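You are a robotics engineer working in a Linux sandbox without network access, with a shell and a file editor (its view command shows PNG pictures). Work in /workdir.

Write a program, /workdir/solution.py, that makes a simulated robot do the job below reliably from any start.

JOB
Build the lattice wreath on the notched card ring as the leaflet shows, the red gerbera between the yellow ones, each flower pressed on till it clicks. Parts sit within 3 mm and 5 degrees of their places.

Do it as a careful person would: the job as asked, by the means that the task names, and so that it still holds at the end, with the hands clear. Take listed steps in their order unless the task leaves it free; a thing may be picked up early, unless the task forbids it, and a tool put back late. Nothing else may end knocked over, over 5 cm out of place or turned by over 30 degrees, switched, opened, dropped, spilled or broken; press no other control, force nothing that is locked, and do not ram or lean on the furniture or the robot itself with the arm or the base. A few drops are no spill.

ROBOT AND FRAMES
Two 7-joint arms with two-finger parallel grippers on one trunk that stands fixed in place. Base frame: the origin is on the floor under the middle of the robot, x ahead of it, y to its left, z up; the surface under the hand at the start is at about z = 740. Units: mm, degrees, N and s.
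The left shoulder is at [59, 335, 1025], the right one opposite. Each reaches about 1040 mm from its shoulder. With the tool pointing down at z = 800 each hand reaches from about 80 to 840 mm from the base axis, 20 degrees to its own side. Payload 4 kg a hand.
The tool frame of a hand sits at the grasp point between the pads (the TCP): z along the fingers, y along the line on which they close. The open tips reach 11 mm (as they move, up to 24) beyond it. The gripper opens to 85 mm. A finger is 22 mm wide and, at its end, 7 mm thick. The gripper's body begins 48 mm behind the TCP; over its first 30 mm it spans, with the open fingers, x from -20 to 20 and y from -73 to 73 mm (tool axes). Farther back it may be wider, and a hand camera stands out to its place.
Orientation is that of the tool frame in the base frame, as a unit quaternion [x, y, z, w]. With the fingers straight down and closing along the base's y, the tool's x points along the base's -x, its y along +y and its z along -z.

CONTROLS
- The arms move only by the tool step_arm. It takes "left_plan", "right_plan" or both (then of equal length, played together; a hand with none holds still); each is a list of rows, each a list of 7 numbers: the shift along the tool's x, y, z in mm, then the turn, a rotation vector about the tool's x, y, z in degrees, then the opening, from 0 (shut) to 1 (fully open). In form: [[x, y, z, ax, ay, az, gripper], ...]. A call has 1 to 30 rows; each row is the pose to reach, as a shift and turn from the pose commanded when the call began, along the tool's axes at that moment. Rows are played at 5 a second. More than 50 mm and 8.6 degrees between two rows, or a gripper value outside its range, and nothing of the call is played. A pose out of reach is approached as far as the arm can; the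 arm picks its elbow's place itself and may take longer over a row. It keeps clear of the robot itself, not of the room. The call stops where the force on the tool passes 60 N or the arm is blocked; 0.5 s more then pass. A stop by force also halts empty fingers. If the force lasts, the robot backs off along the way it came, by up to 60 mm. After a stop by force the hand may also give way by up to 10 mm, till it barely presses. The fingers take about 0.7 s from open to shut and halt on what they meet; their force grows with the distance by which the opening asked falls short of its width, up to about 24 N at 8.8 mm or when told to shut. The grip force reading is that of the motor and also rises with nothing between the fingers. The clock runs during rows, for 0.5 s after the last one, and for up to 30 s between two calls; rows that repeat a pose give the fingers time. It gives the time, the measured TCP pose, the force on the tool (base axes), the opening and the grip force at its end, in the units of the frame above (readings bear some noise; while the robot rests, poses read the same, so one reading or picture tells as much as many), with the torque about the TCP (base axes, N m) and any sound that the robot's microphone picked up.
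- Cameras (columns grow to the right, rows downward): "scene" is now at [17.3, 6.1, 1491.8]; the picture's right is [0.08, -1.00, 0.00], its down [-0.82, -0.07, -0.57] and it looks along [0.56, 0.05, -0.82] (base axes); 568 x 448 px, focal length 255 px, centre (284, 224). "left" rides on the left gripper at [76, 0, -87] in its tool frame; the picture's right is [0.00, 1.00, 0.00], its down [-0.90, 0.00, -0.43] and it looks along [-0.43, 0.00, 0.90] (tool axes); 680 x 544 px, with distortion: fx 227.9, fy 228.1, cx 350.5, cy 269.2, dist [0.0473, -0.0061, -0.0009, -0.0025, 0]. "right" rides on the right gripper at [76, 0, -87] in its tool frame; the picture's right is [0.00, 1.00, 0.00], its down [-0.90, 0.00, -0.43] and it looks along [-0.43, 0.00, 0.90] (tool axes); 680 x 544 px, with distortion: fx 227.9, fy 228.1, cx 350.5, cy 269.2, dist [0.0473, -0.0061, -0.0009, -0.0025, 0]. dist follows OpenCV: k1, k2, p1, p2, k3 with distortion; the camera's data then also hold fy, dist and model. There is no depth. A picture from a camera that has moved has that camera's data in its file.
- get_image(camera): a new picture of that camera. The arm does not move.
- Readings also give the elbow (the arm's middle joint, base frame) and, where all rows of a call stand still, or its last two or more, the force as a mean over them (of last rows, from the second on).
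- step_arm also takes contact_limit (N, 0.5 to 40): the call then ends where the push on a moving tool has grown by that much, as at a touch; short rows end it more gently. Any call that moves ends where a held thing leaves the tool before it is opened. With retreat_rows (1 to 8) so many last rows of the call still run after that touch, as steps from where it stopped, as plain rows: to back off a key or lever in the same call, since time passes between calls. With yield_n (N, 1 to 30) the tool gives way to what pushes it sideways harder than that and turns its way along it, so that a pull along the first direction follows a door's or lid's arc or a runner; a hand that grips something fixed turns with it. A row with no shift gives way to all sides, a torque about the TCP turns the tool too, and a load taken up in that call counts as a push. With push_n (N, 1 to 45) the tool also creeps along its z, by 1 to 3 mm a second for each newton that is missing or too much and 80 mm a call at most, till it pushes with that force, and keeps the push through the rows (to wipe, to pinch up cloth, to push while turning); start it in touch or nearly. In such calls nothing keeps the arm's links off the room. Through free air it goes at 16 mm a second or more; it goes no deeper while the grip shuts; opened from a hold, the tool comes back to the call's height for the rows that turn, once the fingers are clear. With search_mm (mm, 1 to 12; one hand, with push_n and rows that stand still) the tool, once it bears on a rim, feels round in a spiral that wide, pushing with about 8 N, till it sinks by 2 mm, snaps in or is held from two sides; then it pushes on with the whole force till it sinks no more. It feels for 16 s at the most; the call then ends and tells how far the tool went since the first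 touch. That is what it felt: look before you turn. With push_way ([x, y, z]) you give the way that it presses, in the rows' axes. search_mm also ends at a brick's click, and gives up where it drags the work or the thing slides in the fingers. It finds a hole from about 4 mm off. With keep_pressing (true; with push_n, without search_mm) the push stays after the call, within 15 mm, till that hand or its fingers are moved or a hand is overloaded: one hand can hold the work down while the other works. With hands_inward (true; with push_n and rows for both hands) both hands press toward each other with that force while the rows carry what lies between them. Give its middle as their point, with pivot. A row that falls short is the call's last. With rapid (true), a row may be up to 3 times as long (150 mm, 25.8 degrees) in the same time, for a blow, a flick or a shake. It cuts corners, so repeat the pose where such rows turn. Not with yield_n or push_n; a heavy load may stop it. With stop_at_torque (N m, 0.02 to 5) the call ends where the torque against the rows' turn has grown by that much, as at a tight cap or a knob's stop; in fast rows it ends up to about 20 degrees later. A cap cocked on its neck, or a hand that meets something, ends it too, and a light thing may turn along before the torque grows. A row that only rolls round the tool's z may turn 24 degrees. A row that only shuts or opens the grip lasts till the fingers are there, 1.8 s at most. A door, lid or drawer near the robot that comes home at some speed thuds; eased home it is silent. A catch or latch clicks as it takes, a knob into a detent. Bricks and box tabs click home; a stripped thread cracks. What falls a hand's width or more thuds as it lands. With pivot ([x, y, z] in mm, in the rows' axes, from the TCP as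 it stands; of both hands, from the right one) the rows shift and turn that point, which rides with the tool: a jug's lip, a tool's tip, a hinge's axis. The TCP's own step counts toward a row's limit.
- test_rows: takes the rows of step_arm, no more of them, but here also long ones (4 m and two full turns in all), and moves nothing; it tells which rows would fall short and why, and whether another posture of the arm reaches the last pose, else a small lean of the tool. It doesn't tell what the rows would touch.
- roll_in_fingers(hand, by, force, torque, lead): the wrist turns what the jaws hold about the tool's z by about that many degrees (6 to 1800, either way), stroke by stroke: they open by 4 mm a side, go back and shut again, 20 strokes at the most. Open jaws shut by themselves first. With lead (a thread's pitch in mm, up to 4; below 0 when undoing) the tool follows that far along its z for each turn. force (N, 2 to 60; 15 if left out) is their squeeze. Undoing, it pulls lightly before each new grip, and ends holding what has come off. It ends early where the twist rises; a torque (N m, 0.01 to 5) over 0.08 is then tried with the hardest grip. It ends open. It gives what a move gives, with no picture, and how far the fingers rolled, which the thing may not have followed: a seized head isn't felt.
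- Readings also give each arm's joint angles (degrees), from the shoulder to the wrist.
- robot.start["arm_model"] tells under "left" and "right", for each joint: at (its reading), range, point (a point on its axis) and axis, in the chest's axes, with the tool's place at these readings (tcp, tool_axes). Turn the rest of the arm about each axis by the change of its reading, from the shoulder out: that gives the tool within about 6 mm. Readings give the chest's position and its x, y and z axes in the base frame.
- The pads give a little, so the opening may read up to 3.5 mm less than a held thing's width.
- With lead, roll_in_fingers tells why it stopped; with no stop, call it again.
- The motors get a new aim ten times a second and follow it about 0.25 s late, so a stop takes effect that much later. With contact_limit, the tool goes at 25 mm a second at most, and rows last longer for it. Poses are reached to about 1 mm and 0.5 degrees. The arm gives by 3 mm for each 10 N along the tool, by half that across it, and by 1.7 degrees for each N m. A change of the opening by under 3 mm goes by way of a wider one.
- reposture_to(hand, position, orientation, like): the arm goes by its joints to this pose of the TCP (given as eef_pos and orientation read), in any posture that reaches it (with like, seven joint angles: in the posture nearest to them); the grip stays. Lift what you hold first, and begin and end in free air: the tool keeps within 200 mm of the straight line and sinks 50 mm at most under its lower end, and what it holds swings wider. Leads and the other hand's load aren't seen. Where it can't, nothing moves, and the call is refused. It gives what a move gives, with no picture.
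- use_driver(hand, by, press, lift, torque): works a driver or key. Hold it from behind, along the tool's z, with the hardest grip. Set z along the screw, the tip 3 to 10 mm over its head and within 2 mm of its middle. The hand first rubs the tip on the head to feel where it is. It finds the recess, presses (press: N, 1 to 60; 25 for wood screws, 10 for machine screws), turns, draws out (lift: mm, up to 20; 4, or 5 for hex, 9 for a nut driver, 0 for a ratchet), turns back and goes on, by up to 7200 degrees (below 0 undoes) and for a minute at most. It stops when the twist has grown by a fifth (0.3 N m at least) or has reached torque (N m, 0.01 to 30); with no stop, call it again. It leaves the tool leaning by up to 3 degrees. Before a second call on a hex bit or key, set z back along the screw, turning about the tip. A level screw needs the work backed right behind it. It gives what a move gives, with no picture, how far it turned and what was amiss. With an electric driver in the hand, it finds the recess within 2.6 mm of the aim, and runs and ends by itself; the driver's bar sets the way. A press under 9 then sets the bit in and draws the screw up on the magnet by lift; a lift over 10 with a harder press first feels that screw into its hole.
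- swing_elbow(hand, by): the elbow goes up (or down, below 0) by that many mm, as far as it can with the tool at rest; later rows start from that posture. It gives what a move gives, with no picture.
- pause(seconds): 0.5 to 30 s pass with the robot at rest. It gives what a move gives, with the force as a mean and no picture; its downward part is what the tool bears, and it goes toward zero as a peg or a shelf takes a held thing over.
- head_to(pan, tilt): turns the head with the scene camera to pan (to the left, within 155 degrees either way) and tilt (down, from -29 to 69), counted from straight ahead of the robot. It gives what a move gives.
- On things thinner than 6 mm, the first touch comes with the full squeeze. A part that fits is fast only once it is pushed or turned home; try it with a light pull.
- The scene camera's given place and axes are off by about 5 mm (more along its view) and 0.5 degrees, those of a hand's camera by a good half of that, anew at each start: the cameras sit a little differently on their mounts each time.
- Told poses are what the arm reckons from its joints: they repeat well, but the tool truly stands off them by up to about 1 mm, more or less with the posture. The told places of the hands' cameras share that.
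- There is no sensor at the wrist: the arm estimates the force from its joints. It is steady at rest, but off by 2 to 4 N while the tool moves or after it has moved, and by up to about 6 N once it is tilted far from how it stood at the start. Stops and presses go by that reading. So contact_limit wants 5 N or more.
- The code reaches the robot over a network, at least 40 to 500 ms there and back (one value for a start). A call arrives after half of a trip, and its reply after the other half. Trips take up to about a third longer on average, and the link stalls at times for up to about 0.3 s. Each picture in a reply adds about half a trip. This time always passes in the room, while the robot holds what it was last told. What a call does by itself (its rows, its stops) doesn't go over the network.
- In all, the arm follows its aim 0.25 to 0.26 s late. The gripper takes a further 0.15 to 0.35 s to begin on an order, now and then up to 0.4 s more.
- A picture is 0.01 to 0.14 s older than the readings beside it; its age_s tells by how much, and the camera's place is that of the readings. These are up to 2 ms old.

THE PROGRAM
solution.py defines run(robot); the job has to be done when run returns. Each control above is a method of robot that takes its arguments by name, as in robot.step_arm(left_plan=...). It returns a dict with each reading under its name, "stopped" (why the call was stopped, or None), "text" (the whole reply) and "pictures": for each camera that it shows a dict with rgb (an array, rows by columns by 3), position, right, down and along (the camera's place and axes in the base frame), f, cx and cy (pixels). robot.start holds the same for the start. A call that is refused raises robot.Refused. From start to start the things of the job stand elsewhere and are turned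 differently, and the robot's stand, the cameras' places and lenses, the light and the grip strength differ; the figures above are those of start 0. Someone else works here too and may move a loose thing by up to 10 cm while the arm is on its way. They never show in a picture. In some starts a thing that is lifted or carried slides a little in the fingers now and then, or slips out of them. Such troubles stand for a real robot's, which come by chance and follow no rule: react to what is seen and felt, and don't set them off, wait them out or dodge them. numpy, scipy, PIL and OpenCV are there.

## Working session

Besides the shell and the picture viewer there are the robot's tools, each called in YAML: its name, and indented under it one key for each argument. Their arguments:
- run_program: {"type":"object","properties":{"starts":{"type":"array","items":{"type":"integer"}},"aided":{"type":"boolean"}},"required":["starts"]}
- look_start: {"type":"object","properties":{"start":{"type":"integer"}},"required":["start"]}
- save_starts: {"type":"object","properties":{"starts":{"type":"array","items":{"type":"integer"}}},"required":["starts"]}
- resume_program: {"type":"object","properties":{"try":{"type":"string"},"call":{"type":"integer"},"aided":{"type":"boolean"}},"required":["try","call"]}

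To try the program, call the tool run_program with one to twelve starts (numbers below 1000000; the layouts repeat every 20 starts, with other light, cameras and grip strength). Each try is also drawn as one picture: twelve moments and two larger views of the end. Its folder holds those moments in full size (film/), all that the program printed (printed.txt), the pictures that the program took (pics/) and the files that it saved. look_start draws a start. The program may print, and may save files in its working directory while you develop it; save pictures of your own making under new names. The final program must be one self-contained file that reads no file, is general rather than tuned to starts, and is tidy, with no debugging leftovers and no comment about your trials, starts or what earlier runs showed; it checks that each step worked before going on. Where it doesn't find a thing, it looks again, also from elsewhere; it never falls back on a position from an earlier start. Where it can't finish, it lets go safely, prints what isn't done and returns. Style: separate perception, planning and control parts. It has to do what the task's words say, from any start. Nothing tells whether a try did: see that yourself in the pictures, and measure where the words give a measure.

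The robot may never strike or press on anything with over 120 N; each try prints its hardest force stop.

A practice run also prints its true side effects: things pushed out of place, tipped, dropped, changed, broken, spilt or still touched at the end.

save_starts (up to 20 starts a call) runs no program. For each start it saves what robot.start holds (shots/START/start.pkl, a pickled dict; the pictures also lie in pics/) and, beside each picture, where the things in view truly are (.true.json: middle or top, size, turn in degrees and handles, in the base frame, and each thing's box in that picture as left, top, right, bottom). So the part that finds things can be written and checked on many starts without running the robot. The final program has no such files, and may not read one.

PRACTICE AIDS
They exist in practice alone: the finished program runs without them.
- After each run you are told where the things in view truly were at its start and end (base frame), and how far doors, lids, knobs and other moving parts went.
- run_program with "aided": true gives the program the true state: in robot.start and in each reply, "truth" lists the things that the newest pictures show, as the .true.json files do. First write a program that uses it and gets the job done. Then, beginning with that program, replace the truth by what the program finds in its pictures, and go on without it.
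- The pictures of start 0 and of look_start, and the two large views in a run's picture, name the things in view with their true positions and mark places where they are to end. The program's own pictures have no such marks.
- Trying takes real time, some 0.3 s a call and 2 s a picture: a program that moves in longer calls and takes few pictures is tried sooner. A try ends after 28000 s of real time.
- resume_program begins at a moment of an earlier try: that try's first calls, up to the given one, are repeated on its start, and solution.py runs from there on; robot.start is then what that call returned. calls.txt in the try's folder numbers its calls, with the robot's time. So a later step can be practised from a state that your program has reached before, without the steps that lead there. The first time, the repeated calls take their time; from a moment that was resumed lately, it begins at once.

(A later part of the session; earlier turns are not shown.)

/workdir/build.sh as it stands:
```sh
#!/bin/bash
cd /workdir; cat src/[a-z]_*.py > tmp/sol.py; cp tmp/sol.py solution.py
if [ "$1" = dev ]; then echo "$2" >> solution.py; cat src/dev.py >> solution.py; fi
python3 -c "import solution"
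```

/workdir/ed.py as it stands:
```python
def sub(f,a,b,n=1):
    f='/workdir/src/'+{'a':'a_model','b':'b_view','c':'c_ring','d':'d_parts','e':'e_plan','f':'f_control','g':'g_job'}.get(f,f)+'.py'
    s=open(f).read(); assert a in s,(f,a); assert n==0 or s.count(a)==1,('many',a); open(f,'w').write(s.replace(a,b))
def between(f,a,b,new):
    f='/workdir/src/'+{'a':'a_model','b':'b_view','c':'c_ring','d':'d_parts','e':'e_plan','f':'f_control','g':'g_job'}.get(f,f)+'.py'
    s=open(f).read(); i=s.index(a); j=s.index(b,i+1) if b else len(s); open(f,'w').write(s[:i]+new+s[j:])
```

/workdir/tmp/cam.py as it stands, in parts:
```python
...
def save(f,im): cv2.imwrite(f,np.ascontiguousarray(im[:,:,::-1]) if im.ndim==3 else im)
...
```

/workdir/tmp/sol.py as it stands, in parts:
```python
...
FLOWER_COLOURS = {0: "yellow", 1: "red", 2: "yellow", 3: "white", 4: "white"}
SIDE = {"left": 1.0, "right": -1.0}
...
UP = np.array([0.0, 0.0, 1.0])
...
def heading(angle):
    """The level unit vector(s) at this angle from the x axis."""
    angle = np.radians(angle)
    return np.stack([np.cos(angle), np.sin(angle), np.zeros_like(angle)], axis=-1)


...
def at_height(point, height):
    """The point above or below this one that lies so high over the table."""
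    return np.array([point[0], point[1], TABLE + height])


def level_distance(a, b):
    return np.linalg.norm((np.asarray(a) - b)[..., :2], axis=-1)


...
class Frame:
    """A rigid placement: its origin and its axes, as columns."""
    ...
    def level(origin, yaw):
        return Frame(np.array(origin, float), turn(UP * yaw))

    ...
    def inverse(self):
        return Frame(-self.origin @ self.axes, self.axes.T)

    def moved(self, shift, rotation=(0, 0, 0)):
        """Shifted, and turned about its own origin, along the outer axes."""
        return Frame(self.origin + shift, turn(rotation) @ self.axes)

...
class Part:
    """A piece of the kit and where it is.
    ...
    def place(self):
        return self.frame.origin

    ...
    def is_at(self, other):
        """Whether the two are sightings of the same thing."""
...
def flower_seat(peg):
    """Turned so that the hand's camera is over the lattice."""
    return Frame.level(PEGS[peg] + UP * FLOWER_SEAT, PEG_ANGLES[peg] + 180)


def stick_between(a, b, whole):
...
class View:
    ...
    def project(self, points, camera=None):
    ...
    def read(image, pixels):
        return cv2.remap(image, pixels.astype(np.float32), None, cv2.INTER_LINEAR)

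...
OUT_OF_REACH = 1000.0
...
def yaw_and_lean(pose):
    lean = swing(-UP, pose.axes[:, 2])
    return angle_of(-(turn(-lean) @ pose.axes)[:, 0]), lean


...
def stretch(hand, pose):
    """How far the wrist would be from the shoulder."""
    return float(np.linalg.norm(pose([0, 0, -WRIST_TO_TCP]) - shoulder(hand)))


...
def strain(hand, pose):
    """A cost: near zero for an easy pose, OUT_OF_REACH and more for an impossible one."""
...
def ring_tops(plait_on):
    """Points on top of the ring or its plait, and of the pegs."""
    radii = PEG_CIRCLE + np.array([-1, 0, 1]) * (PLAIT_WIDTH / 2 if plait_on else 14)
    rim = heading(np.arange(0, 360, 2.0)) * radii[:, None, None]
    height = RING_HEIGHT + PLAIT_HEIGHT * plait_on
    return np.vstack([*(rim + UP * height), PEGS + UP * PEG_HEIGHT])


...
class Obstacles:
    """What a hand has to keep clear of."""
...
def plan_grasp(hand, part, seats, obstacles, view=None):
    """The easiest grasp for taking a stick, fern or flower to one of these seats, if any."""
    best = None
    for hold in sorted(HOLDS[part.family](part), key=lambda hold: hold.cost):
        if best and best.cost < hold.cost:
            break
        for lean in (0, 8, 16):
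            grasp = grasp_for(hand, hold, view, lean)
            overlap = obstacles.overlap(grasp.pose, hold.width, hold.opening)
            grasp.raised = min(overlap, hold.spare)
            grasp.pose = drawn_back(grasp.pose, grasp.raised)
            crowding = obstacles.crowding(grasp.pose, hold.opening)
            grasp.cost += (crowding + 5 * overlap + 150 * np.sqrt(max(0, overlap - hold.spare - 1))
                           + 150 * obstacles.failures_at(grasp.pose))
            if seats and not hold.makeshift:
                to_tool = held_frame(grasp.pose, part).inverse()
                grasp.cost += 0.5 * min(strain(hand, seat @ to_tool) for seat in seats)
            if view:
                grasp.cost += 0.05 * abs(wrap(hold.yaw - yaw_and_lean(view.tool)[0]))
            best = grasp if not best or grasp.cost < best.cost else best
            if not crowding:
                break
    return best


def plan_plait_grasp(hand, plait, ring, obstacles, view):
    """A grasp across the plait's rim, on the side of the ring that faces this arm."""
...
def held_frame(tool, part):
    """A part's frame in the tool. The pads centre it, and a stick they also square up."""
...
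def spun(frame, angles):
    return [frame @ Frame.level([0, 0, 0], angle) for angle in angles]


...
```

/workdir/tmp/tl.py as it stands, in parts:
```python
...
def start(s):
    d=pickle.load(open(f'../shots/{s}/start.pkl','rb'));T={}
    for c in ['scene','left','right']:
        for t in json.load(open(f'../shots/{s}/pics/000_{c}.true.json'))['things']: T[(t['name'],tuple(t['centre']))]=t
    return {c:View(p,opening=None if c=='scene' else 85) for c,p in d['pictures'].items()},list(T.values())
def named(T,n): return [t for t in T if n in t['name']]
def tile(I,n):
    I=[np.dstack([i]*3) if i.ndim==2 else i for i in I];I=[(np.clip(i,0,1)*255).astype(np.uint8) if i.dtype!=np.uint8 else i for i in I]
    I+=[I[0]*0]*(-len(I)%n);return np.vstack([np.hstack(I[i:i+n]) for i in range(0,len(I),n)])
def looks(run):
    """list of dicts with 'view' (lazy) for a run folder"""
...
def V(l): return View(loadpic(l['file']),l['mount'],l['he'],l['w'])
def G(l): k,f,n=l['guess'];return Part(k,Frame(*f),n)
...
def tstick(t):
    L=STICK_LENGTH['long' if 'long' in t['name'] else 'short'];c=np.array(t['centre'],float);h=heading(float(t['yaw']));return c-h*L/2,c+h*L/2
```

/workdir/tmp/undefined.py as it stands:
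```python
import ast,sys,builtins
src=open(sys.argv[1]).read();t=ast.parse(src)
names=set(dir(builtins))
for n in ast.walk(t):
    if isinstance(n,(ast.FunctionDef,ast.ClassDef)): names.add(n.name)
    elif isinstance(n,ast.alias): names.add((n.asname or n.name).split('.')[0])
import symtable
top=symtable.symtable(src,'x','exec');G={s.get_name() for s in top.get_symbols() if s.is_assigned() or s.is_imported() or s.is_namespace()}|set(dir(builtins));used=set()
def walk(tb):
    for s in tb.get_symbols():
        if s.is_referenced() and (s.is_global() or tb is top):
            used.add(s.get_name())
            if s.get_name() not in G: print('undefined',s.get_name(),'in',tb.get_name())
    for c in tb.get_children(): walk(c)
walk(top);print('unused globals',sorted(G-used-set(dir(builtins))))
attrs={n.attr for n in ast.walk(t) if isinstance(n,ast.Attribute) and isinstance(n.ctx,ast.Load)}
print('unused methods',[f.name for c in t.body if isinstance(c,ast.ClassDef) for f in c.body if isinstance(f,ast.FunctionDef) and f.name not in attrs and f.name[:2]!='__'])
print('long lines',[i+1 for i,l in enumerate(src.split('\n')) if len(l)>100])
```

run_program:
  starts: [129,130,131,132,133,134,135,136,137,138]
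  aided: true

```text
start 129: the program ran to its end; ended at 694 s after 415 calls; force stops 0; side effects: none; picture: runs/030_start129/film.png
truly, at the start (base frame, mm): notched card ring middle [383.0, 35.0, 766.0], turned -86.0 degrees; long lattice stick middle [370.0, -174.0, 757.0], turned -1.0 degrees; long lattice stick middle [369.0, -201.0, 757.0], turned -1.0 degrees; long lattice stick middle [369.0, -228.0, 757.0], turned -1.0 degrees; short lattice stick middle [629.0, -238.0, 743.0], turned 167.0 degrees; short lattice stick middle [506.0, -521.0, 743.0], turned 19.0 degrees; long lattice stick middle [368.0, -255.0, 757.0], turned -1.0 degrees; long lattice stick middle [367.0, -282.0, 757.0], turned -1.0 degrees; long lattice stick middle [367.0, -309.0, 757.0], turned -1.0 degrees; short lattice stick middle [365.0, -390.0, 757.0], turned -1.0 degrees; short lattice stick middle [364.0, -417.0, 757.0], turned -1.0 degrees; bronze plait middle [400.0, 380.0, 747.0], turned -89.0 degrees; fern sprig middle [654.0, 89.0, 744.0], turned -107.0 degrees; fern sprig middle [640.0, -40.0, 744.0], turned 46.0 degrees; fern sprig middle [626.0, -156.0, 744.0], turned -3.0 degrees; fern sprig middle [609.0, -385.0, 744.0], turned 98.0 degrees
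truly, at the end (base frame, mm): notched card ring middle [381.0, 36.0, 766.0], turned -86.0 degrees; long lattice stick middle [381.0, 36.0, 748.0], turned 94.0 degrees; long lattice stick middle [419.0, 38.0, 748.0], turned 94.0 degrees; long lattice stick middle [343.0, 33.0, 748.0], turned 94.0 degrees; short lattice stick middle [457.0, 41.0, 748.0], turned -86.0 degrees; short lattice stick middle [375.0, 111.0, 755.0], turned -176.0 degrees; long lattice stick middle [380.0, 36.0, 755.0], turned -176.0 degrees; long lattice stick middle [383.0, -2.0, 755.0], turned -176.0 degrees; long lattice stick middle [378.0, 73.0, 755.0], turned -176.0 degrees; short lattice stick middle [305.0, 30.0, 748.0], turned 94.0 degrees; short lattice stick middle [386.0, -40.0, 755.0], turned 4.0 degrees; bronze plait middle [381.0, 36.0, 767.0], turned -86.0 degrees; fern sprig middle [363.0, -93.0, 778.0], turned -178.0 degrees; fern sprig middle [504.0, 72.0, 778.0], turned 97.0 degrees; fern sprig middle [359.0, 164.0, 778.0], turned 20.0 degrees; fern sprig middle [251.0, 40.0, 778.0], turned -102.0 degrees

start 130: the program ran to its end; ended at 619 s after 410 calls; force stops 0; side effects: none; picture: runs/030_start130/film.png
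truly, at the start (base frame, mm): notched card ring middle [442.0, 8.0, 766.0], turned -90.0 degrees; long lattice stick middle [420.0, -176.0, 757.0], turned 2.0 degrees; long lattice stick middle [421.0, -203.0, 757.0], turned 2.0 degrees; long lattice stick middle [422.0, -230.0, 757.0], turned 2.0 degrees; short lattice stick middle [426.0, -338.0, 757.0], turned 2.0 degrees; short lattice stick middle [426.0, -365.0, 757.0], turned 2.0 degrees; long lattice stick middle [423.0, -257.0, 757.0], turned 2.0 degrees; long lattice stick middle [424.0, -284.0, 757.0], turned 2.0 degrees; long lattice stick middle [425.0, -311.0, 757.0], turned 2.0 degrees; short lattice stick middle [427.0, -392.0, 757.0], turned 2.0 degrees; short lattice stick middle [695.0, -334.0, 746.0], turned -109.0 degrees; bronze plait middle [443.0, 389.0, 747.0], turned -86.0 degrees; fern sprig middle [678.0, 151.0, 744.0], turned -112.0 degrees; fern sprig middle [642.0, 16.0, 744.0], turned -104.0 degrees; fern sprig middle [697.0, -193.0, 744.0], turned 170.0 degrees; fern sprig middle [659.0, -419.0, 744.0], turned -173.0 degrees
truly, at the end (base frame, mm): notched card ring middle [445.0, 5.0, 766.0], turned -90.0 degrees; long lattice stick middle [445.0, 5.0, 748.0], turned 90.0 degrees; long lattice stick middle [483.0, 5.0, 748.0], turned 90.0 degrees; long lattice stick middle [407.0, 5.0, 748.0], turned 90.0 degrees; short lattice stick middle [521.0, 4.0, 748.0], turned 90.0 degrees; short lattice stick middle [369.0, 4.0, 748.0], turned 90.0 degrees; long lattice stick middle [445.0, 4.0, 755.0], turned 0.0 degrees; long lattice stick middle [445.0, -33.0, 755.0], turned 0.0 degrees; long lattice stick middle [445.0, 42.0, 755.0], turned 0.0 degrees; short lattice stick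 middle [446.0, -71.0, 755.0], turned 0.0 degrees; short lattice stick middle [445.0, 80.0, 755.0], turned 0.0 degrees; bronze plait middle [446.0, 4.0, 767.0], turned -90.0 degrees; fern sprig middle [432.0, 134.0, 778.0], turned 17.0 degrees; fern sprig middle [419.0, -121.0, 778.0], turned 178.0 degrees; fern sprig middle [571.0, 33.0, 778.0], turned 92.0 degrees; fern sprig middle [317.0, 18.0, 778.0], turned -105.0 degrees

start 131: the program ran to its end; ended at 786 s after 433 calls; force stops 0; side effects: none; picture: runs/030_start131/film.png
truly, at the start (base frame, mm): notched card ring middle [397.0, 0.0, 766.0], turned -90.0 degrees; long lattice stick middle [394.0, -185.0, 757.0], turned 6.0 degrees; long lattice stick middle [397.0, -212.0, 757.0], turned 6.0 degrees; long lattice stick middle [400.0, -239.0, 757.0], turned 6.0 degrees; short lattice stick middle [411.0, -346.0, 757.0], turned 6.0 degrees; short lattice stick middle [608.0, -167.0, 748.0], turned -102.0 degrees; long lattice stick middle [402.0, -266.0, 757.0], turned 6.0 degrees; long lattice stick middle [405.0, -292.0, 757.0], turned 6.0 degrees; long lattice stick middle [408.0, -319.0, 757.0], turned 6.0 degrees; short lattice stick middle [382.0, -531.0, 743.0], turned 7.0 degrees; short lattice stick middle [419.0, -427.0, 757.0], turned 6.0 degrees; bronze plait middle [393.0, 334.0, 747.0], turned -91.0 degrees; fern sprig middle [609.0, 107.0, 744.0], turned -91.0 degrees; fern sprig middle [629.0, -101.0, 744.0], turned -85.0 degrees; fern sprig middle [677.0, -322.0, 744.0], turned 24.0 degrees; fern sprig middle [645.0, -415.0, 744.0], turned -14.0 degrees
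truly, at the end (base frame, mm): notched card ring middle [390.0, 7.0, 766.0], turned -89.0 degrees; long lattice stick middle [390.0, 7.0, 748.0], turned 91.0 degrees; long lattice stick middle [428.0, 8.0, 748.0], turned 91.0 degrees; long lattice stick middle [351.0, 7.0, 748.0], turned 91.0 degrees; short lattice stick middle [465.0, 9.0, 748.0], turned 91.0 degrees; short lattice stick middle [314.0, 6.0, 748.0], turned -89.0 degrees; long lattice stick middle [389.0, 7.0, 755.0], turned -179.0 degrees; long lattice stick middle [390.0, -31.0, 755.0], turned 1.0 degrees; long lattice stick middle [388.0, 45.0, 755.0], turned 1.0 degrees; short lattice stick middle [388.0, 83.0, 755.0], turned 1.0 degrees; short lattice stick middle [391.0, -69.0, 755.0], turned 1.0 degrees; bronze plait middle [391.0, 8.0, 767.0], turned -89.0 degrees; fern sprig middle [261.0, 18.0, 778.0], turned -105.0 degrees; fern sprig middle [375.0, 136.0, 778.0], turned 17.0 degrees; fern sprig middle [516.0, 36.0, 778.0], turned 92.0 degrees; fern sprig middle [366.0, -120.0, 778.0], turned 179.0 degrees

start 132: the program ran to its end; ended at 687 s after 405 calls; force stops 0; side effects: none; picture: runs/030_start132/film.png
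truly, at the start (base frame, mm): notched card ring middle [537.0, 43.0, 766.0], turned -89.0 degrees; long lattice stick middle [516.0, -143.0, 757.0], turned -1.0 degrees; long lattice stick middle [516.0, -170.0, 757.0], turned -1.0 degrees; long lattice stick middle [515.0, -197.0, 757.0], turned -1.0 degrees; short lattice stick middle [513.0, -305.0, 757.0], turned -1.0 degrees; short lattice stick middle [513.0, -332.0, 757.0], turned -1.0 degrees; long lattice stick middle [515.0, -224.0, 757.0], turned -1.0 degrees; long lattice stick middle [514.0, -251.0, 757.0], turned -1.0 degrees; long lattice stick middle [514.0, -278.0, 757.0], turned -1.0 degrees; short lattice stick middle [777.0, -226.0, 743.0], turned 49.0 degrees; short lattice stick middle [536.0, -471.0, 746.0], turned -77.0 degrees; bronze plait middle [553.0, 388.0, 747.0], turned -94.0 degrees; fern sprig middle [746.0, 171.0, 744.0], turned 91.0 degrees; fern sprig middle [728.0, 20.0, 744.0], turned -82.0 degrees; fern sprig middle [769.0, -195.0, 744.0], turned 32.0 degrees; fern sprig middle [717.0, -366.0, 744.0], turned 163.0 degrees
truly, at the end (base frame, mm): notched card ring middle [536.0, 36.0, 766.0], turned -88.0 degrees; long lattice stick middle [535.0, 36.0, 748.0], turned -88.0 degrees; long lattice stick middle [573.0, 37.0, 748.0], turned -88.0 degrees; long lattice stick middle [497.0, 35.0, 748.0], turned 92.0 degrees; short lattice stick middle [611.0, 38.0, 748.0], turned -88.0 degrees; short lattice stick middle [460.0, 33.0, 748.0], turned 92.0 degrees; long lattice stick middle [535.0, 36.0, 755.0], turned 2.0 degrees; long lattice stick middle [537.0, -2.0, 755.0], turned 2.0 degrees; long lattice stick middle [533.0, 74.0, 755.0], turned 2.0 degrees; short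 lattice stick middle [533.0, 112.0, 755.0], turned 2.0 degrees; short lattice stick middle [538.0, -40.0, 755.0], turned 2.0 degrees; bronze plait middle [535.0, 36.0, 767.0], turned -88.0 degrees; fern sprig middle [660.0, 67.0, 778.0], turned 94.0 degrees; fern sprig middle [406.0, 45.0, 778.0], turned -104.0 degrees; fern sprig middle [518.0, 165.0, 778.0], turned 18.0 degrees; fern sprig middle [513.0, -92.0, 778.0], turned -180.0 degrees

start 133: the program ran to its end; ended at 1145 s after 593 calls; force stops 0; side effects: none; picture: runs/030_start133/film.png
truly, at the start (base frame, mm): notched card ring middle [485.0, 142.0, 766.0], turned -90.0 degrees; long lattice stick middle [487.0, -50.0, 757.0], turned -1.0 degrees; long lattice stick middle [486.0, -77.0, 757.0], turned -1.0 degrees; long lattice stick middle [486.0, -104.0, 757.0], turned -1.0 degrees; short lattice stick middle [678.0, -378.0, 743.0], turned 112.0 degrees; short lattice stick middle [752.0, -274.0, 743.0], turned 74.0 degrees; long lattice stick middle [485.0, -131.0, 757.0], turned -1.0 degrees; long lattice stick middle [485.0, -158.0, 757.0], turned -1.0 degrees; long lattice stick middle [484.0, -185.0, 757.0], turned -1.0 degrees; short lattice stick middle [473.0, -404.0, 743.0], turned 161.0 degrees; short lattice stick middle [482.0, -292.0, 757.0], turned -1.0 degrees; bronze plait middle [486.0, 487.0, 747.0], turned -90.0 degrees; fern sprig middle [721.0, 413.0, 744.0], turned 44.0 degrees; fern sprig middle [700.0, 81.0, 744.0], turned 93.0 degrees; fern sprig middle [702.0, -59.0, 744.0], turned 118.0 degrees; fern sprig middle [666.0, -274.0, 744.0], turned 108.0 degrees
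truly, at the end (base frame, mm): notched card ring middle [487.0, 137.0, 766.0], turned -88.0 degrees; long lattice stick middle [488.0, 99.0, 755.0], turned 2.0 degrees; long lattice stick middle [486.0, 175.0, 755.0], turned -178.0 degrees; long lattice stick middle [487.0, 136.0, 748.0], turned -88.0 degrees; short lattice stick middle [489.0, 61.0, 755.0], turned 2.0 degrees; short lattice stick middle [485.0, 213.0, 755.0], turned -178.0 degrees; long lattice stick middle [525.0, 138.0, 748.0], turned -88.0 degrees; long lattice stick middle [449.0, 136.0, 748.0], turned 92.0 degrees; long lattice stick middle [487.0, 137.0, 755.0], turned -178.0 degrees; short lattice stick middle [411.0, 135.0, 748.0], turned -88.0 degrees; short lattice stick middle [563.0, 139.0, 748.0], turned -88.0 degrees; bronze plait middle [487.0, 136.0, 767.0], turned -88.0 degrees; fern sprig middle [613.0, 169.0, 778.0], turned 93.0 degrees; fern sprig middle [470.0, 266.0, 778.0], turned 18.0 degrees; fern sprig middle [464.0, 9.0, 778.0], turned 180.0 degrees; fern sprig middle [357.0, 146.0, 778.0], turned -105.0 degrees

start 134: the program ran to its end; ended at 763 s after 453 calls; force stops 0; side effects: none; picture: runs/030_start134/film.png
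truly, at the start (base frame, mm): notched card ring middle [382.0, 145.0, 766.0], turned -89.0 degrees; long lattice stick middle [376.0, -38.0, 757.0], turned 4.0 degrees; long lattice stick middle [378.0, -65.0, 757.0], turned 4.0 degrees; long lattice stick middle [380.0, -92.0, 757.0], turned 4.0 degrees; short lattice stick middle [387.0, -200.0, 757.0], turned 4.0 degrees; short lattice stick middle [636.0, -139.0, 743.0], turned 106.0 degrees; long lattice stick middle [381.0, -119.0, 757.0], turned 4.0 degrees; long lattice stick middle [383.0, -146.0, 757.0], turned 4.0 degrees; long lattice stick middle [385.0, -173.0, 757.0], turned 4.0 degrees; short lattice stick middle [390.0, -253.0, 757.0], turned 4.0 degrees; short lattice stick middle [344.0, -377.0, 743.0], turned -161.0 degrees; bronze plait middle [401.0, 482.0, 747.0], turned -89.0 degrees; fern sprig middle [667.0, 302.0, 744.0], turned 87.0 degrees; fern sprig middle [601.0, 86.0, 744.0], turned -72.0 degrees; fern sprig middle [638.0, -59.0, 749.0], turned -16.0 degrees; fern sprig middle [557.0, -291.0, 744.0], turned -86.0 degrees
truly, at the end (base frame, mm): notched card ring middle [375.0, 143.0, 766.0], turned -89.0 degrees; long lattice stick middle [376.0, 105.0, 755.0], turned 1.0 degrees; long lattice stick middle [374.0, 182.0, 755.0], turned 1.0 degrees; long lattice stick middle [375.0, 144.0, 748.0], turned 91.0 degrees; short lattice stick middle [451.0, 144.0, 748.0], turned 91.0 degrees; short lattice stick middle [376.0, 67.0, 755.0], turned -178.0 degrees; long lattice stick middle [413.0, 144.0, 748.0], turned 91.0 degrees; long lattice stick middle [337.0, 143.0, 748.0], turned 91.0 degrees; long lattice stick middle [375.0, 143.0, 755.0], turned 1.0 degrees; short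 lattice stick middle [299.0, 143.0, 748.0], turned 92.0 degrees; short lattice stick middle [373.0, 220.0, 755.0], turned 1.0 degrees; bronze plait middle [375.0, 143.0, 767.0], turned -89.0 degrees; fern sprig middle [351.0, 16.0, 778.0], turned -180.0 degrees; fern sprig middle [501.0, 174.0, 778.0], turned 93.0 degrees; fern sprig middle [358.0, 273.0, 778.0], turned 18.0 degrees; fern sprig middle [246.0, 154.0, 778.0], turned -105.0 degrees

start 135: the program ran to its end; ended at 972 s after 543 calls; force stops 0; side effects: none; picture: runs/030_start135/film.png
truly, at the start (base frame, mm): notched card ring middle [497.0, 50.0, 766.0], turned -90.0 degrees; long lattice stick middle [464.0, -156.0, 757.0], turned 0.0 degrees; long lattice stick middle [464.0, -183.0, 757.0], turned 0.0 degrees; long lattice stick middle [464.0, -210.0, 757.0], turned 0.0 degrees; short lattice stick middle [680.0, -222.0, 743.0], turned -104.0 degrees; short lattice stick middle [464.0, -345.0, 757.0], turned 0.0 degrees; long lattice stick middle [464.0, -237.0, 757.0], turned 0.0 degrees; long lattice stick middle [464.0, -264.0, 757.0], turned 0.0 degrees; long lattice stick middle [464.0, -291.0, 757.0], turned 0.0 degrees; short lattice stick middle [464.0, -372.0, 757.0], turned 0.0 degrees; short lattice stick middle [619.0, -462.0, 743.0], turned 11.0 degrees; bronze plait middle [507.0, 393.0, 747.0], turned -97.0 degrees; fern sprig middle [711.0, 149.0, 744.0], turned -60.0 degrees; fern sprig middle [714.0, -93.0, 747.0], turned 118.0 degrees; fern sprig middle [734.0, -233.0, 744.0], turned 8.0 degrees; fern sprig middle [722.0, -364.0, 744.0], turned -94.0 degrees
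truly, at the end (base frame, mm): notched card ring middle [537.0, 30.0, 766.0], turned -88.0 degrees; long lattice stick middle [537.0, 30.0, 748.0], turned 92.0 degrees; long lattice stick middle [575.0, 31.0, 748.0], turned -88.0 degrees; long lattice stick middle [499.0, 29.0, 748.0], turned 92.0 degrees; short lattice stick middle [612.0, 32.0, 748.0], turned -89.0 degrees; short lattice stick middle [461.0, 28.0, 748.0], turned 92.0 degrees; long lattice stick middle [537.0, 30.0, 755.0], turned 1.0 degrees; long lattice stick middle [538.0, -8.0, 755.0], turned 2.0 degrees; long lattice stick middle [536.0, 67.0, 755.0], turned 2.0 degrees; short lattice stick middle [539.0, -46.0, 755.0], turned 1.0 degrees; short lattice stick middle [534.0, 106.0, 755.0], turned 2.0 degrees; bronze plait middle [536.0, 30.0, 767.0], turned -88.0 degrees; fern sprig middle [407.0, 39.0, 778.0], turned -105.0 degrees; fern sprig middle [520.0, 159.0, 778.0], turned 18.0 degrees; fern sprig middle [662.0, 60.0, 778.0], turned 94.0 degrees; fern sprig middle [513.0, -97.0, 778.0], turned 179.0 degrees

start 136: the program ran to its end; ended at 1055 s after 595 calls; force stops 0; side effects: none; picture: runs/030_start136/film.png
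truly, at the start (base frame, mm): notched card ring middle [447.0, 50.0, 766.0], turned -90.0 degrees; long lattice stick middle [421.0, -134.0, 757.0], turned -2.0 degrees; long lattice stick middle [420.0, -161.0, 757.0], turned -2.0 degrees; long lattice stick middle [419.0, -188.0, 757.0], turned -2.0 degrees; short lattice stick middle [416.0, -296.0, 757.0], turned -2.0 degrees; short lattice stick middle [657.0, -299.0, 743.0], turned 90.0 degrees; long lattice stick middle [419.0, -215.0, 757.0], turned -2.0 degrees; long lattice stick middle [418.0, -242.0, 757.0], turned -2.0 degrees; long lattice stick middle [417.0, -269.0, 757.0], turned -2.0 degrees; short lattice stick middle [487.0, -485.0, 743.0], turned 8.0 degrees; short lattice stick middle [414.0, -377.0, 757.0], turned -2.0 degrees; bronze plait middle [447.0, 375.0, 747.0], turned -90.0 degrees; fern sprig middle [658.0, 173.0, 744.0], turned -118.0 degrees; fern sprig middle [666.0, 6.0, 744.0], turned -49.0 degrees; fern sprig middle [596.0, -187.0, 744.0], turned -83.0 degrees; fern sprig middle [728.0, -228.0, 744.0], turned -166.0 degrees
truly, at the end (base frame, mm): notched card ring middle [450.0, 60.0, 766.0], turned -90.0 degrees; long lattice stick middle [449.0, 59.0, 748.0], turned 90.0 degrees; long lattice stick middle [487.0, 60.0, 748.0], turned 90.0 degrees; long lattice stick middle [411.0, 60.0, 748.0], turned 90.0 degrees; short lattice stick middle [374.0, 61.0, 748.0], turned 90.0 degrees; short lattice stick middle [525.0, 59.0, 748.0], turned 90.0 degrees; long lattice stick middle [450.0, 60.0, 755.0], turned 0.0 degrees; long lattice stick middle [450.0, 22.0, 755.0], turned 0.0 degrees; long lattice stick middle [450.0, 98.0, 755.0], turned 0.0 degrees; short lattice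 stick middle [451.0, -16.0, 755.0], turned 0.0 degrees; short lattice stick middle [449.0, 136.0, 755.0], turned -180.0 degrees; bronze plait middle [450.0, 61.0, 767.0], turned -90.0 degrees; fern sprig middle [423.0, -66.0, 778.0], turned 178.0 degrees; fern sprig middle [576.0, 88.0, 778.0], turned 93.0 degrees; fern sprig middle [436.0, 190.0, 778.0], turned 16.0 degrees; fern sprig middle [320.0, 73.0, 778.0], turned -106.0 degrees

start 137: the program ran to its end; ended at 1173 s after 657 calls; force stops 0; side effects: none; picture: runs/030_start137/film.png
truly, at the start (base frame, mm): notched card ring middle [497.0, 50.0, 766.0], turned -90.0 degrees; long lattice stick middle [488.0, -143.0, 757.0], turned 0.0 degrees; long lattice stick middle [488.0, -170.0, 757.0], turned 0.0 degrees; long lattice stick middle [488.0, -197.0, 757.0], turned 0.0 degrees; short lattice stick middle [569.0, -491.0, 743.0], turned -17.0 degrees; short lattice stick middle [488.0, -332.0, 757.0], turned 0.0 degrees; long lattice stick middle [488.0, -224.0, 757.0], turned 0.0 degrees; long lattice stick middle [488.0, -251.0, 757.0], turned 0.0 degrees; long lattice stick middle [488.0, -278.0, 757.0], turned 0.0 degrees; short lattice stick middle [737.0, -357.0, 746.0], turned -76.0 degrees; short lattice stick middle [488.0, -386.0, 757.0], turned 0.0 degrees; bronze plait middle [497.0, 375.0, 747.0], turned -90.0 degrees; fern sprig middle [729.0, 143.0, 744.0], turned -104.0 degrees; fern sprig middle [731.0, -98.0, 744.0], turned -44.0 degrees; fern sprig middle [732.0, -260.0, 744.0], turned -89.0 degrees; fern sprig middle [651.0, -273.0, 744.0], turned -83.0 degrees
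truly, at the end (base frame, mm): notched card ring middle [520.0, 32.0, 766.0], turned -88.0 degrees; long lattice stick middle [519.0, 33.0, 748.0], turned 92.0 degrees; long lattice stick middle [558.0, 34.0, 748.0], turned -88.0 degrees; long lattice stick middle [482.0, 30.0, 748.0], turned 92.0 degrees; short lattice stick middle [518.0, 109.0, 755.0], turned -178.0 degrees; short lattice stick middle [596.0, 35.0, 748.0], turned -88.0 degrees; long lattice stick middle [520.0, 32.0, 755.0], turned 2.0 degrees; long lattice stick middle [520.0, -5.0, 755.0], turned 2.0 degrees; long lattice stick middle [519.0, 71.0, 755.0], turned 2.0 degrees; short lattice stick middle [523.0, -44.0, 755.0], turned -178.0 degrees; short lattice stick middle [444.0, 30.0, 748.0], turned 92.0 degrees; bronze plait middle [520.0, 33.0, 767.0], turned -88.0 degrees; fern sprig middle [497.0, -95.0, 778.0], turned -179.0 degrees; fern sprig middle [645.0, 64.0, 778.0], turned 94.0 degrees; fern sprig middle [391.0, 42.0, 778.0], turned -103.0 degrees; fern sprig middle [502.0, 161.0, 778.0], turned 18.0 degrees

start 138: the program ran to its end; ended at 704 s after 407 calls; force stops 0; side effects: none; picture: runs/030_start138/film.png
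truly, at the start (base frame, mm): notched card ring middle [497.0, 0.0, 766.0], turned -90.0 degrees; long lattice stick middle [474.0, -184.0, 757.0], turned -3.0 degrees; long lattice stick middle [473.0, -211.0, 757.0], turned -3.0 degrees; long lattice stick middle [471.0, -238.0, 757.0], turned -3.0 degrees; short lattice stick middle [466.0, -346.0, 757.0], turned -3.0 degrees; short lattice stick middle [772.0, -336.0, 747.0], turned 26.0 degrees; long lattice stick middle [470.0, -265.0, 757.0], turned -3.0 degrees; long lattice stick middle [469.0, -292.0, 757.0], turned -3.0 degrees; long lattice stick middle [467.0, -319.0, 757.0], turned -3.0 degrees; short lattice stick middle [487.0, -520.0, 743.0], turned 174.0 degrees; short lattice stick middle [462.0, -427.0, 757.0], turned -3.0 degrees; bronze plait middle [480.0, 351.0, 747.0], turned -92.0 degrees; fern sprig middle [705.0, 169.0, 744.0], turned -82.0 degrees; fern sprig middle [717.0, -20.0, 744.0], turned -66.0 degrees; fern sprig middle [716.0, -192.0, 744.0], turned -177.0 degrees; fern sprig middle [774.0, -326.0, 744.0], turned 80.0 degrees
truly, at the end (base frame, mm): notched card ring middle [436.0, -19.0, 766.0], turned -89.0 degrees; long lattice stick middle [436.0, -19.0, 748.0], turned 91.0 degrees; long lattice stick middle [474.0, -18.0, 748.0], turned 91.0 degrees; long lattice stick middle [398.0, -19.0, 748.0], turned 91.0 degrees; short lattice stick middle [512.0, -18.0, 748.0], turned 91.0 degrees; short lattice stick middle [435.0, 57.0, 755.0], turned -179.0 degrees; long lattice stick middle [436.0, -18.0, 755.0], turned 1.0 degrees; long lattice stick middle [436.0, -57.0, 755.0], turned 1.0 degrees; long lattice stick middle [435.0, 19.0, 755.0], turned 1.0 degrees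; short lattice stick middle [437.0, -95.0, 755.0], turned -179.0 degrees; short lattice stick middle [360.0, -20.0, 748.0], turned 91.0 degrees; bronze plait middle [436.0, -19.0, 767.0], turned -89.0 degrees; fern sprig middle [410.0, -146.0, 778.0], turned 179.0 degrees; fern sprig middle [306.0, -8.0, 778.0], turned -106.0 degrees; fern sprig middle [421.0, 110.0, 778.0], turned 17.0 degrees; fern sprig middle [562.0, 10.0, 778.0], turned 93.0 degrees
```

```bash
cd /workdir/tmp && OMP_NUM_THREADS=1 python3 chk.py 030 | sed -E 's/it slipped out of the fing[a-z]*/SL/g; s/it slipped out of the fin?/SL/g' | cut -c1-420
```

```text
129 built stick 1.2/0 plait 0.0/0 fern 2.0/1 snaps 5 nudges 0 | a long stick: SL
130 built stick 1.1/0 plait 1.4/0 fern 1.8/1 snaps 5 nudges 1 | 
131 built stick 1.4/0 plait 1.4/0 fern 1.3/1 snaps 5 nudges 1 | a long stick: SL; a fern: the fingers closed to 0 mm, not 16
132 built stick 1.7/0 plait 1.0/0 fern 2.2/0 snaps 5 nudges 0 | a short stick: the fingers closed to 0 mm,
133 built stick 1.1/0 plait 1.0/0 fern 1.0/1 snaps 5 nudges 0 | the plait: something is in the way of the ; the plait: SL; the plait: SL; a red flower: SL; a yellow flower: SL; a yellow flower: SL; a yellow flower: SL
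134 built stick 1.4/1 plait 0.0/0 fern 1.8/1 snaps 5 nudges 0 | a long stick: the fingers closed to 0 mm, ; the plait: SL; a fern: SL; a red flower: SL
135 built stick 1.3/1 plait 1.0/0 fern 2.1/2 snaps 5 nudges 1 | a long stick: SL; the plait: SL; the plait: SL; the plait: SL; the plait: the ring isn't where it was; the plait: the ring isn't where it was; a fern: SL; a white flower: SL
136 built stick 1.5/0 plait 1.0/0 fern 1.4/1 snaps 5 nudges 0 | a short stick: SL; a short stick: SL; a fern: SL; a yellow flower: SL; a yellow flower: SL; a yellow flower: SL; a yellow flower: something is in the way o; a yellow flower: something is in the way o
137 built stick 1.7/0 plait 1.0/0 fern 1.8/2 snaps 4 nudges 2 | a long stick: SL; a short stick: SL; the plait: something is in the way of the ; a yellow flower: SL; a yellow flower: SL; a yellow flower: the fingers closed to 15 ; a yellow flower: it isn't where it was see; a yellow flower: it isn't where it was see; a yellow flower: it isn't where it was see; a yellow flower: it isn't where it was see; a yellow flow
138 built stick 1.1/0 plait 0.0/0 fern 1.2/1 snaps 5 nudges 0 | the plait: SL
```

```bash
cd /workdir; grep -n -A40 "FORCED DROP of yellow" runs/030_start137/printed.txt | grep -E "FORCED|Trouble|seen|grasp|PUT|done" | sed -E 's/\.[0-9]*//g; s/ +/ /g; s/Trouble with a yellow flower/!/' | cut -c1-120 | head -24; cd tmp; cat > t53.py <<'EOF'
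from tl import *
L=looks('030_start137')
ks=[k for k in L if L[k]['where'][-1]=='inspect' and L[k]['guess'][0]=='yellow']
print(ks)
I=[]
for k in ks[2:14]:
    l=L[k];v=V(l);g=G(l)
    px=v.project(np.array([g.place+UP*20],float))[0]
    im=cv2.resize(cv2.getRectSubPix(v.rgb,(200,200),tuple(map(float,px))),None,fx=1.3,fy=1.3,interpolation=cv2.INTER_CUBIC);cv2.putText(im,str(k),(5,25),0,1,(255,0,255),2);I.append(im)
save('o.png',tile(I,6))
EOF
OMP_NUM_THREADS=1 python3 t53.py
```

```text
139: #384 FORCED DROP of yellow at [511 -14 848 ]
140-!: it slipped out of the fingers
142- #393 seen right yellow [515 3 761] yaw -3 tilt 30 L 0 
143- #400 seen left yellow [510 -0 757] yaw 0 tilt 0 L 0 
144- #400 grasp cost 119 hold 0 tips [510 -0 762] lean [ 0 -0 0] yaw 90 
146- #404 PUT DOWN yellow at [575 296 765] lean [ 0 -0 0]
147: #405 FORCED DROP of yellow at [518 32 848 ]
148-!: it slipped out of the fingers
149- #413 seen right yellow [511 12 759] yaw 0 tilt 38 L 0 
150- #420 seen left yellow [512 -4 769] yaw 0 tilt 0 L 0 
151- #420 grasp cost 116 hold 0 tips [512 -4 774] lean [ 0 -0 0] yaw 30 
152-!: the fingers closed to 15 mm, not 55
153- #430 seen left yellow [482 23 740 ] yaw 0 tilt 0 L 0 
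154-!: it isn't where it was seen
155-!: it isn't where it was seen
156- #453 seen right yellow [444 -15 740 ] yaw 0 tilt 0 L 0 
157-!: it isn't where it was seen
158-!: it isn't where it was seen
159- #494 seen left yellow [517 63 740 ] yaw 0 tilt 0 L 0 
160- #500 seen left yellow [553 102 740 ] yaw 0 tilt 0 L 0 
161- #500 grasp cost 415 hold 0 tips [553 102 758 ] lean [ 0 -0 0] yaw 60 
162-!: the fingers closed to 0 mm, not 55
163- #510 seen left yellow [497 89 740 ] yaw 0 tilt 0 L 0 
164-!: it isn't where it was seen
[346, 348, 376, 378, 391, 393, 398, 400, 411, 413, 418, 420, 428, 430, 434, 436, 445, 447, 451, 453, 460, 462, 486, 488, 492, 494, 498, 500, 508, 510, 514, 516, 542, 544, 568, 570, 580, 582, 596, 598]
```

View /workdir/tmp/o.png

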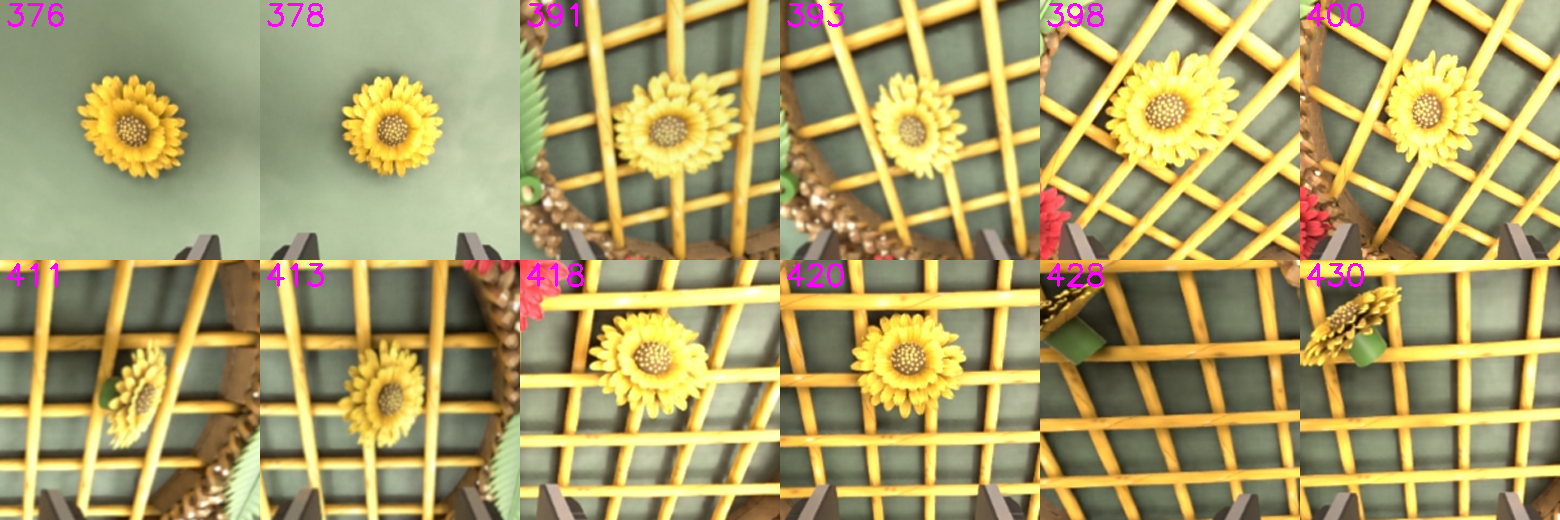

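```bash
cd /workdir && sed -n '/^def petal_map/,/^def measure_held/p' src/d_parts.py; sed -n '/^def descend/,/^class Grid/p' src/b_view.py; cat tmp/t29.py
```

```text
def petal_map(view, colour):
    """Near one on petals of this colour."""
    if colour == "red":
        return ramp(view.warm - np.maximum(view.rich, 0), 0.45, 0.7)
    if colour == "white":
        return (ramp(view.warm - view.rich, 0.11, 0.19) * ramp(view.rich, 0.03, -0.03)
                * ramp(view.warm, 0.34, 0.27))
    red, green, blue = np.moveaxis(view.smooth, 2, 0)
    washed_out = ramp(green, 240, 250) * ramp(green - blue, 35, 55)
    return (np.maximum(ramp(view.rich - 0.8 * view.warm, 0.06, 0.2), washed_out)
            * ramp(red - green, -12, -4))


def find_flowers(view):
    grid = view.footprint(PETAL_HEIGHT, 0.6)
    bare, heart = view.sample(grid.points, view.bare, ramp(view.rich - 0.8 * view.warm, 0.06, 0.2))
    flowers = []
    for colour, radius in FLOWER_RADIUS.items():
        petals = view.sample(grid.points, petal_map(view, colour))
        around = band(radius + 3, radius + 12, grid.scale)
        score = correlate(petals, band(10, radius - 3, grid.scale)) - correlate(petals, around)
        score *= correlate(bare, around) > 0.15
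        if colour != "red":
            score *= correlate(heart, band(0, 8 if colour == "white" else 20, grid.scale)) > 0.3
        flowers += [Part(colour, Frame.level(at_height(grid.points[cell], 0), 0),
                         doubtful=score[cell] < 0.53) for cell in grid.peaks(score, 0.3, 30)]
    return flowers


def flower_middle(view, colour, petals_frame, reach):
    """The middle of a flower's ring of petals, near this frame and in its plane."""
    radius = FLOWER_RADIUS[colour]
    grid = Grid(petals_frame, reach[0] + radius + 6, reach[1] + radius + 6, 2)
    petals, clear = view.sample(grid.points, petal_map(view, colour), view.clear)
    rim = band(radius - 8, radius - 2, 2, radius + 4) - band(radius - 2, radius + 4, 2)
    return grid.peak(correlate(petals * clear, rim) * grid.within(reach))


def petals_middle(views, colour, petals_frame, reach):
    """The point in space at which the views show the middle of the petals."""
    points = [flower_middle(view, colour, petals_frame, (reach, reach))[0] for view in views]
    return triangulate(views, points)[0]


def fit_petals(views, guess):
    """The frame of a flower's petals, level unless they are clearly tipped, and a score."""
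    maps = [blur(petal_map(view, guess.kind) * view.clear, 1.0) for view in views]
    radii = FLOWER_RADIUS[guess.kind] + np.array([-10, -7, -4.5, -2.5, 0.5, 2.5, 5, 8])
    circles = heading(np.arange(0, 360, 5.0)) * radii[:, None, None]

    def posed(x):
        return Frame(x[:3], turn([*2 * x[3:], 0]))

    def mismatch(x):
        samples = np.array([view.sample(posed(x)(circles), m) for view, m in zip(views, maps)])
        return samples[:, 4:].mean() - samples[:, :4].mean()

    starts = [petals_middle(views, guess.kind, Frame.level(at_height(guess.place, height), 0), 25)
              for height in (15, 35, 60)]
    level = descend(lambda x: mismatch(np.r_[x, 0, 0]), starts, 5.0, 0.1)
    starts = [np.r_[level.x, 18 * way[:2]] for way in heading(np.arange(0, 360, 90.0))]
    tipped = descend(mismatch, starts, 5.0, 0.1)
    if posed(tipped.x).tilt > 12 and tipped.fun < level.fun - 0.04:
        return posed(tipped.x), -tipped.fun
    return Frame.level(level.x, 0), -level.fun


def hub_shows(view, petals_frame):
    """Whether the green hub, not the heart, is on the side of the petals that z points to."""
    patches = (Grid(petals_frame @ Frame.level(UP * height, 0), 6, 6, 2) for height in (0, 13))
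    return min(view.sample(patch.points, view.leafy).mean() for patch in patches) > 0.25


def measure_flower(above, aside, guess):
    """A flower's pose, from a view from over it and one from the side. It may be tipped."""
    petals, score = fit_petals([above, aside], guess)
    petals.origin = petals_middle([above, aside], guess.kind, petals, 6)
    if score < 0.45 or not -4 < petals.origin[2] - TABLE < 85:
        return None
    if hub_shows(above, petals):
        petals = petals @ Frame(-UP * 5, turn([180, 0, 0]))
    elif petals.tilt == 0:
        petals.origin = resting_point(above, petals.origin, PETAL_HEIGHT)
    return Part(guess.kind, petals @ Frame.level(-UP * PETAL_HEIGHT, 0))


def measure_held(view, part, height_known):
def descend(cost, starts, stride, precision):
    """Minimises a rough cost from each of these starts; the best result has x and fun."""
    corners = stride * np.vstack([np.zeros(len(starts[0])), np.eye(len(starts[0]))])
    results = [minimize(cost, start, method="Nelder-Mead",
                        options=dict(initial_simplex=start + corners, xatol=precision, fatol=0.01))
               for start in starts]
    return min(results, key=lambda result: result.fun)


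class Grid:
from t28 import *
I=[]
for a in sys.argv[1:]:
    run,r=a.split(':');lo,hi=map(int,r.split('-'));seen=[]
    for n,l,k in pairs(run,'flower'):
        g=G(l)
        if not lo<=n<=hi or any(level_distance(g.place,s)<14 for s in seen): continue
        seen.append(g.place);a,b=V(l),V(k);p=measure_flower(a,b,g);sc=fit_petals([a,b],g)[1]
        if p and p.frame.tilt==0 and p.place[2]<741: continue
        if p: seen.append(p.place)
        I+=[crop(v,g.frame([0,0,19]),p,f'{run[9:]} #{n} {p and round(p.frame.tilt)} s{sc:.2f}',150,1.4) for v in (a,b)]
save('o.png',tile(I,12))
```

```bash
cd /workdir/tmp; cat > t54.py <<'EOF'
"""Which steps become unreachable when the ring is moved?"""
from tl import *
import re
def layout(n):
    d=[d for d in sorted(glob.glob('../runs/02[89]_start*')) if int(d.split('start')[-1])%20==n][0]
    P=open(d+'/printed.txt').read();F=[]
    for m in re.finditer(r'seen \w+ (yellow|red|white) \[([^]]*)\]',P):
        p=Part(m[1],Frame.level([*np.array(m[2].split(),float)[:2],740],0))
        if not any(q.is_at(p) for q in F): F.append(p)
    T=start(n)[1];r=named(T,'ring')[0];pl=named(T,'plait')[0]
    ferns=[Part('fern',Frame.level(at_height(np.array(t['centre'])-46.5*heading(float(t['yaw'])),0),t['yaw'])) for t in named(T,'fern')]
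    sticks=[stick_between(*tstick(t),True) for t in named(T,'lattice stick')]
    return Frame.level([*r['centre'][:2],740],r['yaw']+90),Frame.level([*pl['centre'][:2],740],pl['yaw']+90),sticks,ferns,F
def outcome(hand,part,seats,ob):
    g=plan_grasp(hand,part,seats,ob);tt=held_frame(g.pose,part).inverse()
    s=min((seat@tt for seat in seats),key=lambda p:strain(hand,p))
    return g.cost,round(stretch(hand,g.pose)),round(stretch(hand,s)),hand[0],round(np.linalg.norm(yaw_and_lean(g.pose)[1]))
if __name__=='__main__':
  for n in map(int,sys.argv[1:]):
    R0,PL,S,FE,FL=layout(n)
    for dx,dy in ((0,0),(-60,0),(-55,50),(70,0),(60,-40)):
        R=R0.moved([dx,dy,0]);ob=Obstacles(None,R(ring_tops(True)),[]);bad=[];fl=list(FL)
        for peg,c in FLOWER_COLOURS.items():
            seats=[R@s for s in spun(flower_seat(peg),range(-60,61,15))]
            o,p=min(((outcome(h,p,seats,ob),p) for h in SIDE for p in fl if p.kind==c),key=lambda x:x[0][0]+0.3*level_distance(x[1].place,R.origin))
            fl.remove(p)
            if o[0]>450: bad.append(('ABCDE'[peg],)+o[1:])
        g=plan_plait_grasp('left',PL,R,Obstacles(None,R(ring_tops(False)),[]),None)
        if g.cost>900: bad.append('plait')
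        if bad: print(n,R.origin[:2],bad,flush=True)
EOF
time OMP_NUM_THREADS=1 timeout 570 python3 t54.py 0 2 3 4 8 12 13 14 18 19
```

```text
8 [372. 134.] [('E', 657, 571, 'r', 0)]
12 [607.  44.] [('B', 562, 752, 'l', 0)]
12 [597.   4.] [('B', 562, 765, 'l', 0)]
14 [452. 146.] [('E', 550, 325, 'l', 0)]
real	3m25.080s
user	3m24.201s
sys	0m0.116s
```

```bash
cd /workdir && cat > /tmp/e1.py <<'EOF'
import sys; sys.path.insert(0,'/workdir')
from ed import *
sub('e','''            if seats and not hold.makeshift:
                to_tool = held_frame(grasp.pose, part).inverse()
                grasp.cost += 0.5 * min(strain(hand, seat @ to_tool) for seat in seats)
''','''            to_tool = held_frame(grasp.pose, part).inverse()
            at_seat = min((strain(hand, seat @ to_tool) for seat in seats if not hold.makeshift),
                          default=0)
            grasp.cost += 0.5 * at_seat
''')
sub('e','''            if not crowding:
                break
''','''            if not crowding and at_seat < OUT_OF_REACH:
                break
''')
sub('e','''    """The easiest grasp for taking a stick, fern or flower to one of these seats, if any."""
''','''    """The easiest grasp for taking a stick, fern or flower to one of these seats, if any.

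    The hand leans toward the robot where the leaflet is near or the seats are far.
    """
''')
EOF
python3 /tmp/e1.py; ./build.sh; cd tmp; cat > t55.py <<'EOF'
from t54 import *
for n,d,peg in ((8,(-55,50),4),(14,(70,0),4),(12,(70,0),1),(12,(60,-40),1),(12,(90,-40),1)):
    R0,PL,S,FE,FL=layout(n);R=R0.moved([*d,0]);ob=Obstacles(None,R(ring_tops(True)),[])
    seats=[R@s for s in spun(flower_seat(peg),range(-60,61,15))]
    for p in FL:
        if p.kind==FLOWER_COLOURS[peg]:
            t=time.time();print(n,p.place[:2].round(),round(level_distance(p.place,R.origin)),[(round(o[0]),)+o[1:] for o in (outcome(h,p,seats,ob) for h in SIDE)],round(time.time()-t,1))
EOF
OMP_NUM_THREADS=1 python3 t55.py
```

```text
8 [322. 264.] 139 [(2050, 189, 303, 'l', 16), (762, 657, 571, 'r', 0)] 1.8
8 [700. 318.] 376 [(88, 597, 303, 'l', 8), (1083, 916, 568, 'r', 0)] 1.1
14 [272. 314.] 246 [(1226, 220, 320, 'l', 0), (13, 685, 611, 'r', 0)] 0.5
14 [586. 194.] 143 [(777, 550, 325, 'l', 0), (838, 714, 622, 'r', 6)] 1.0
12 [615. 398.] 355 [(91, 516, 709, 'l', 8), (1095, 922, 710, 'r', 0)] 1.3
12 [615. 398.] 395 [(93, 516, 721, 'l', 8), (1091, 922, 685, 'r', 0)] 1.6
12 [615. 398.] 395 [(230, 470, 702, 'l', 16), (1096, 922, 713, 'r', 0)] 2.4
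```

```bash
cd /workdir; ./build.sh dev "ARM_SPAN=670.0"; python3 tmp/undefined.py tmp/sol.py
```

```text
unused globals ['Slot', 'run']
unused methods []
long lines []
```

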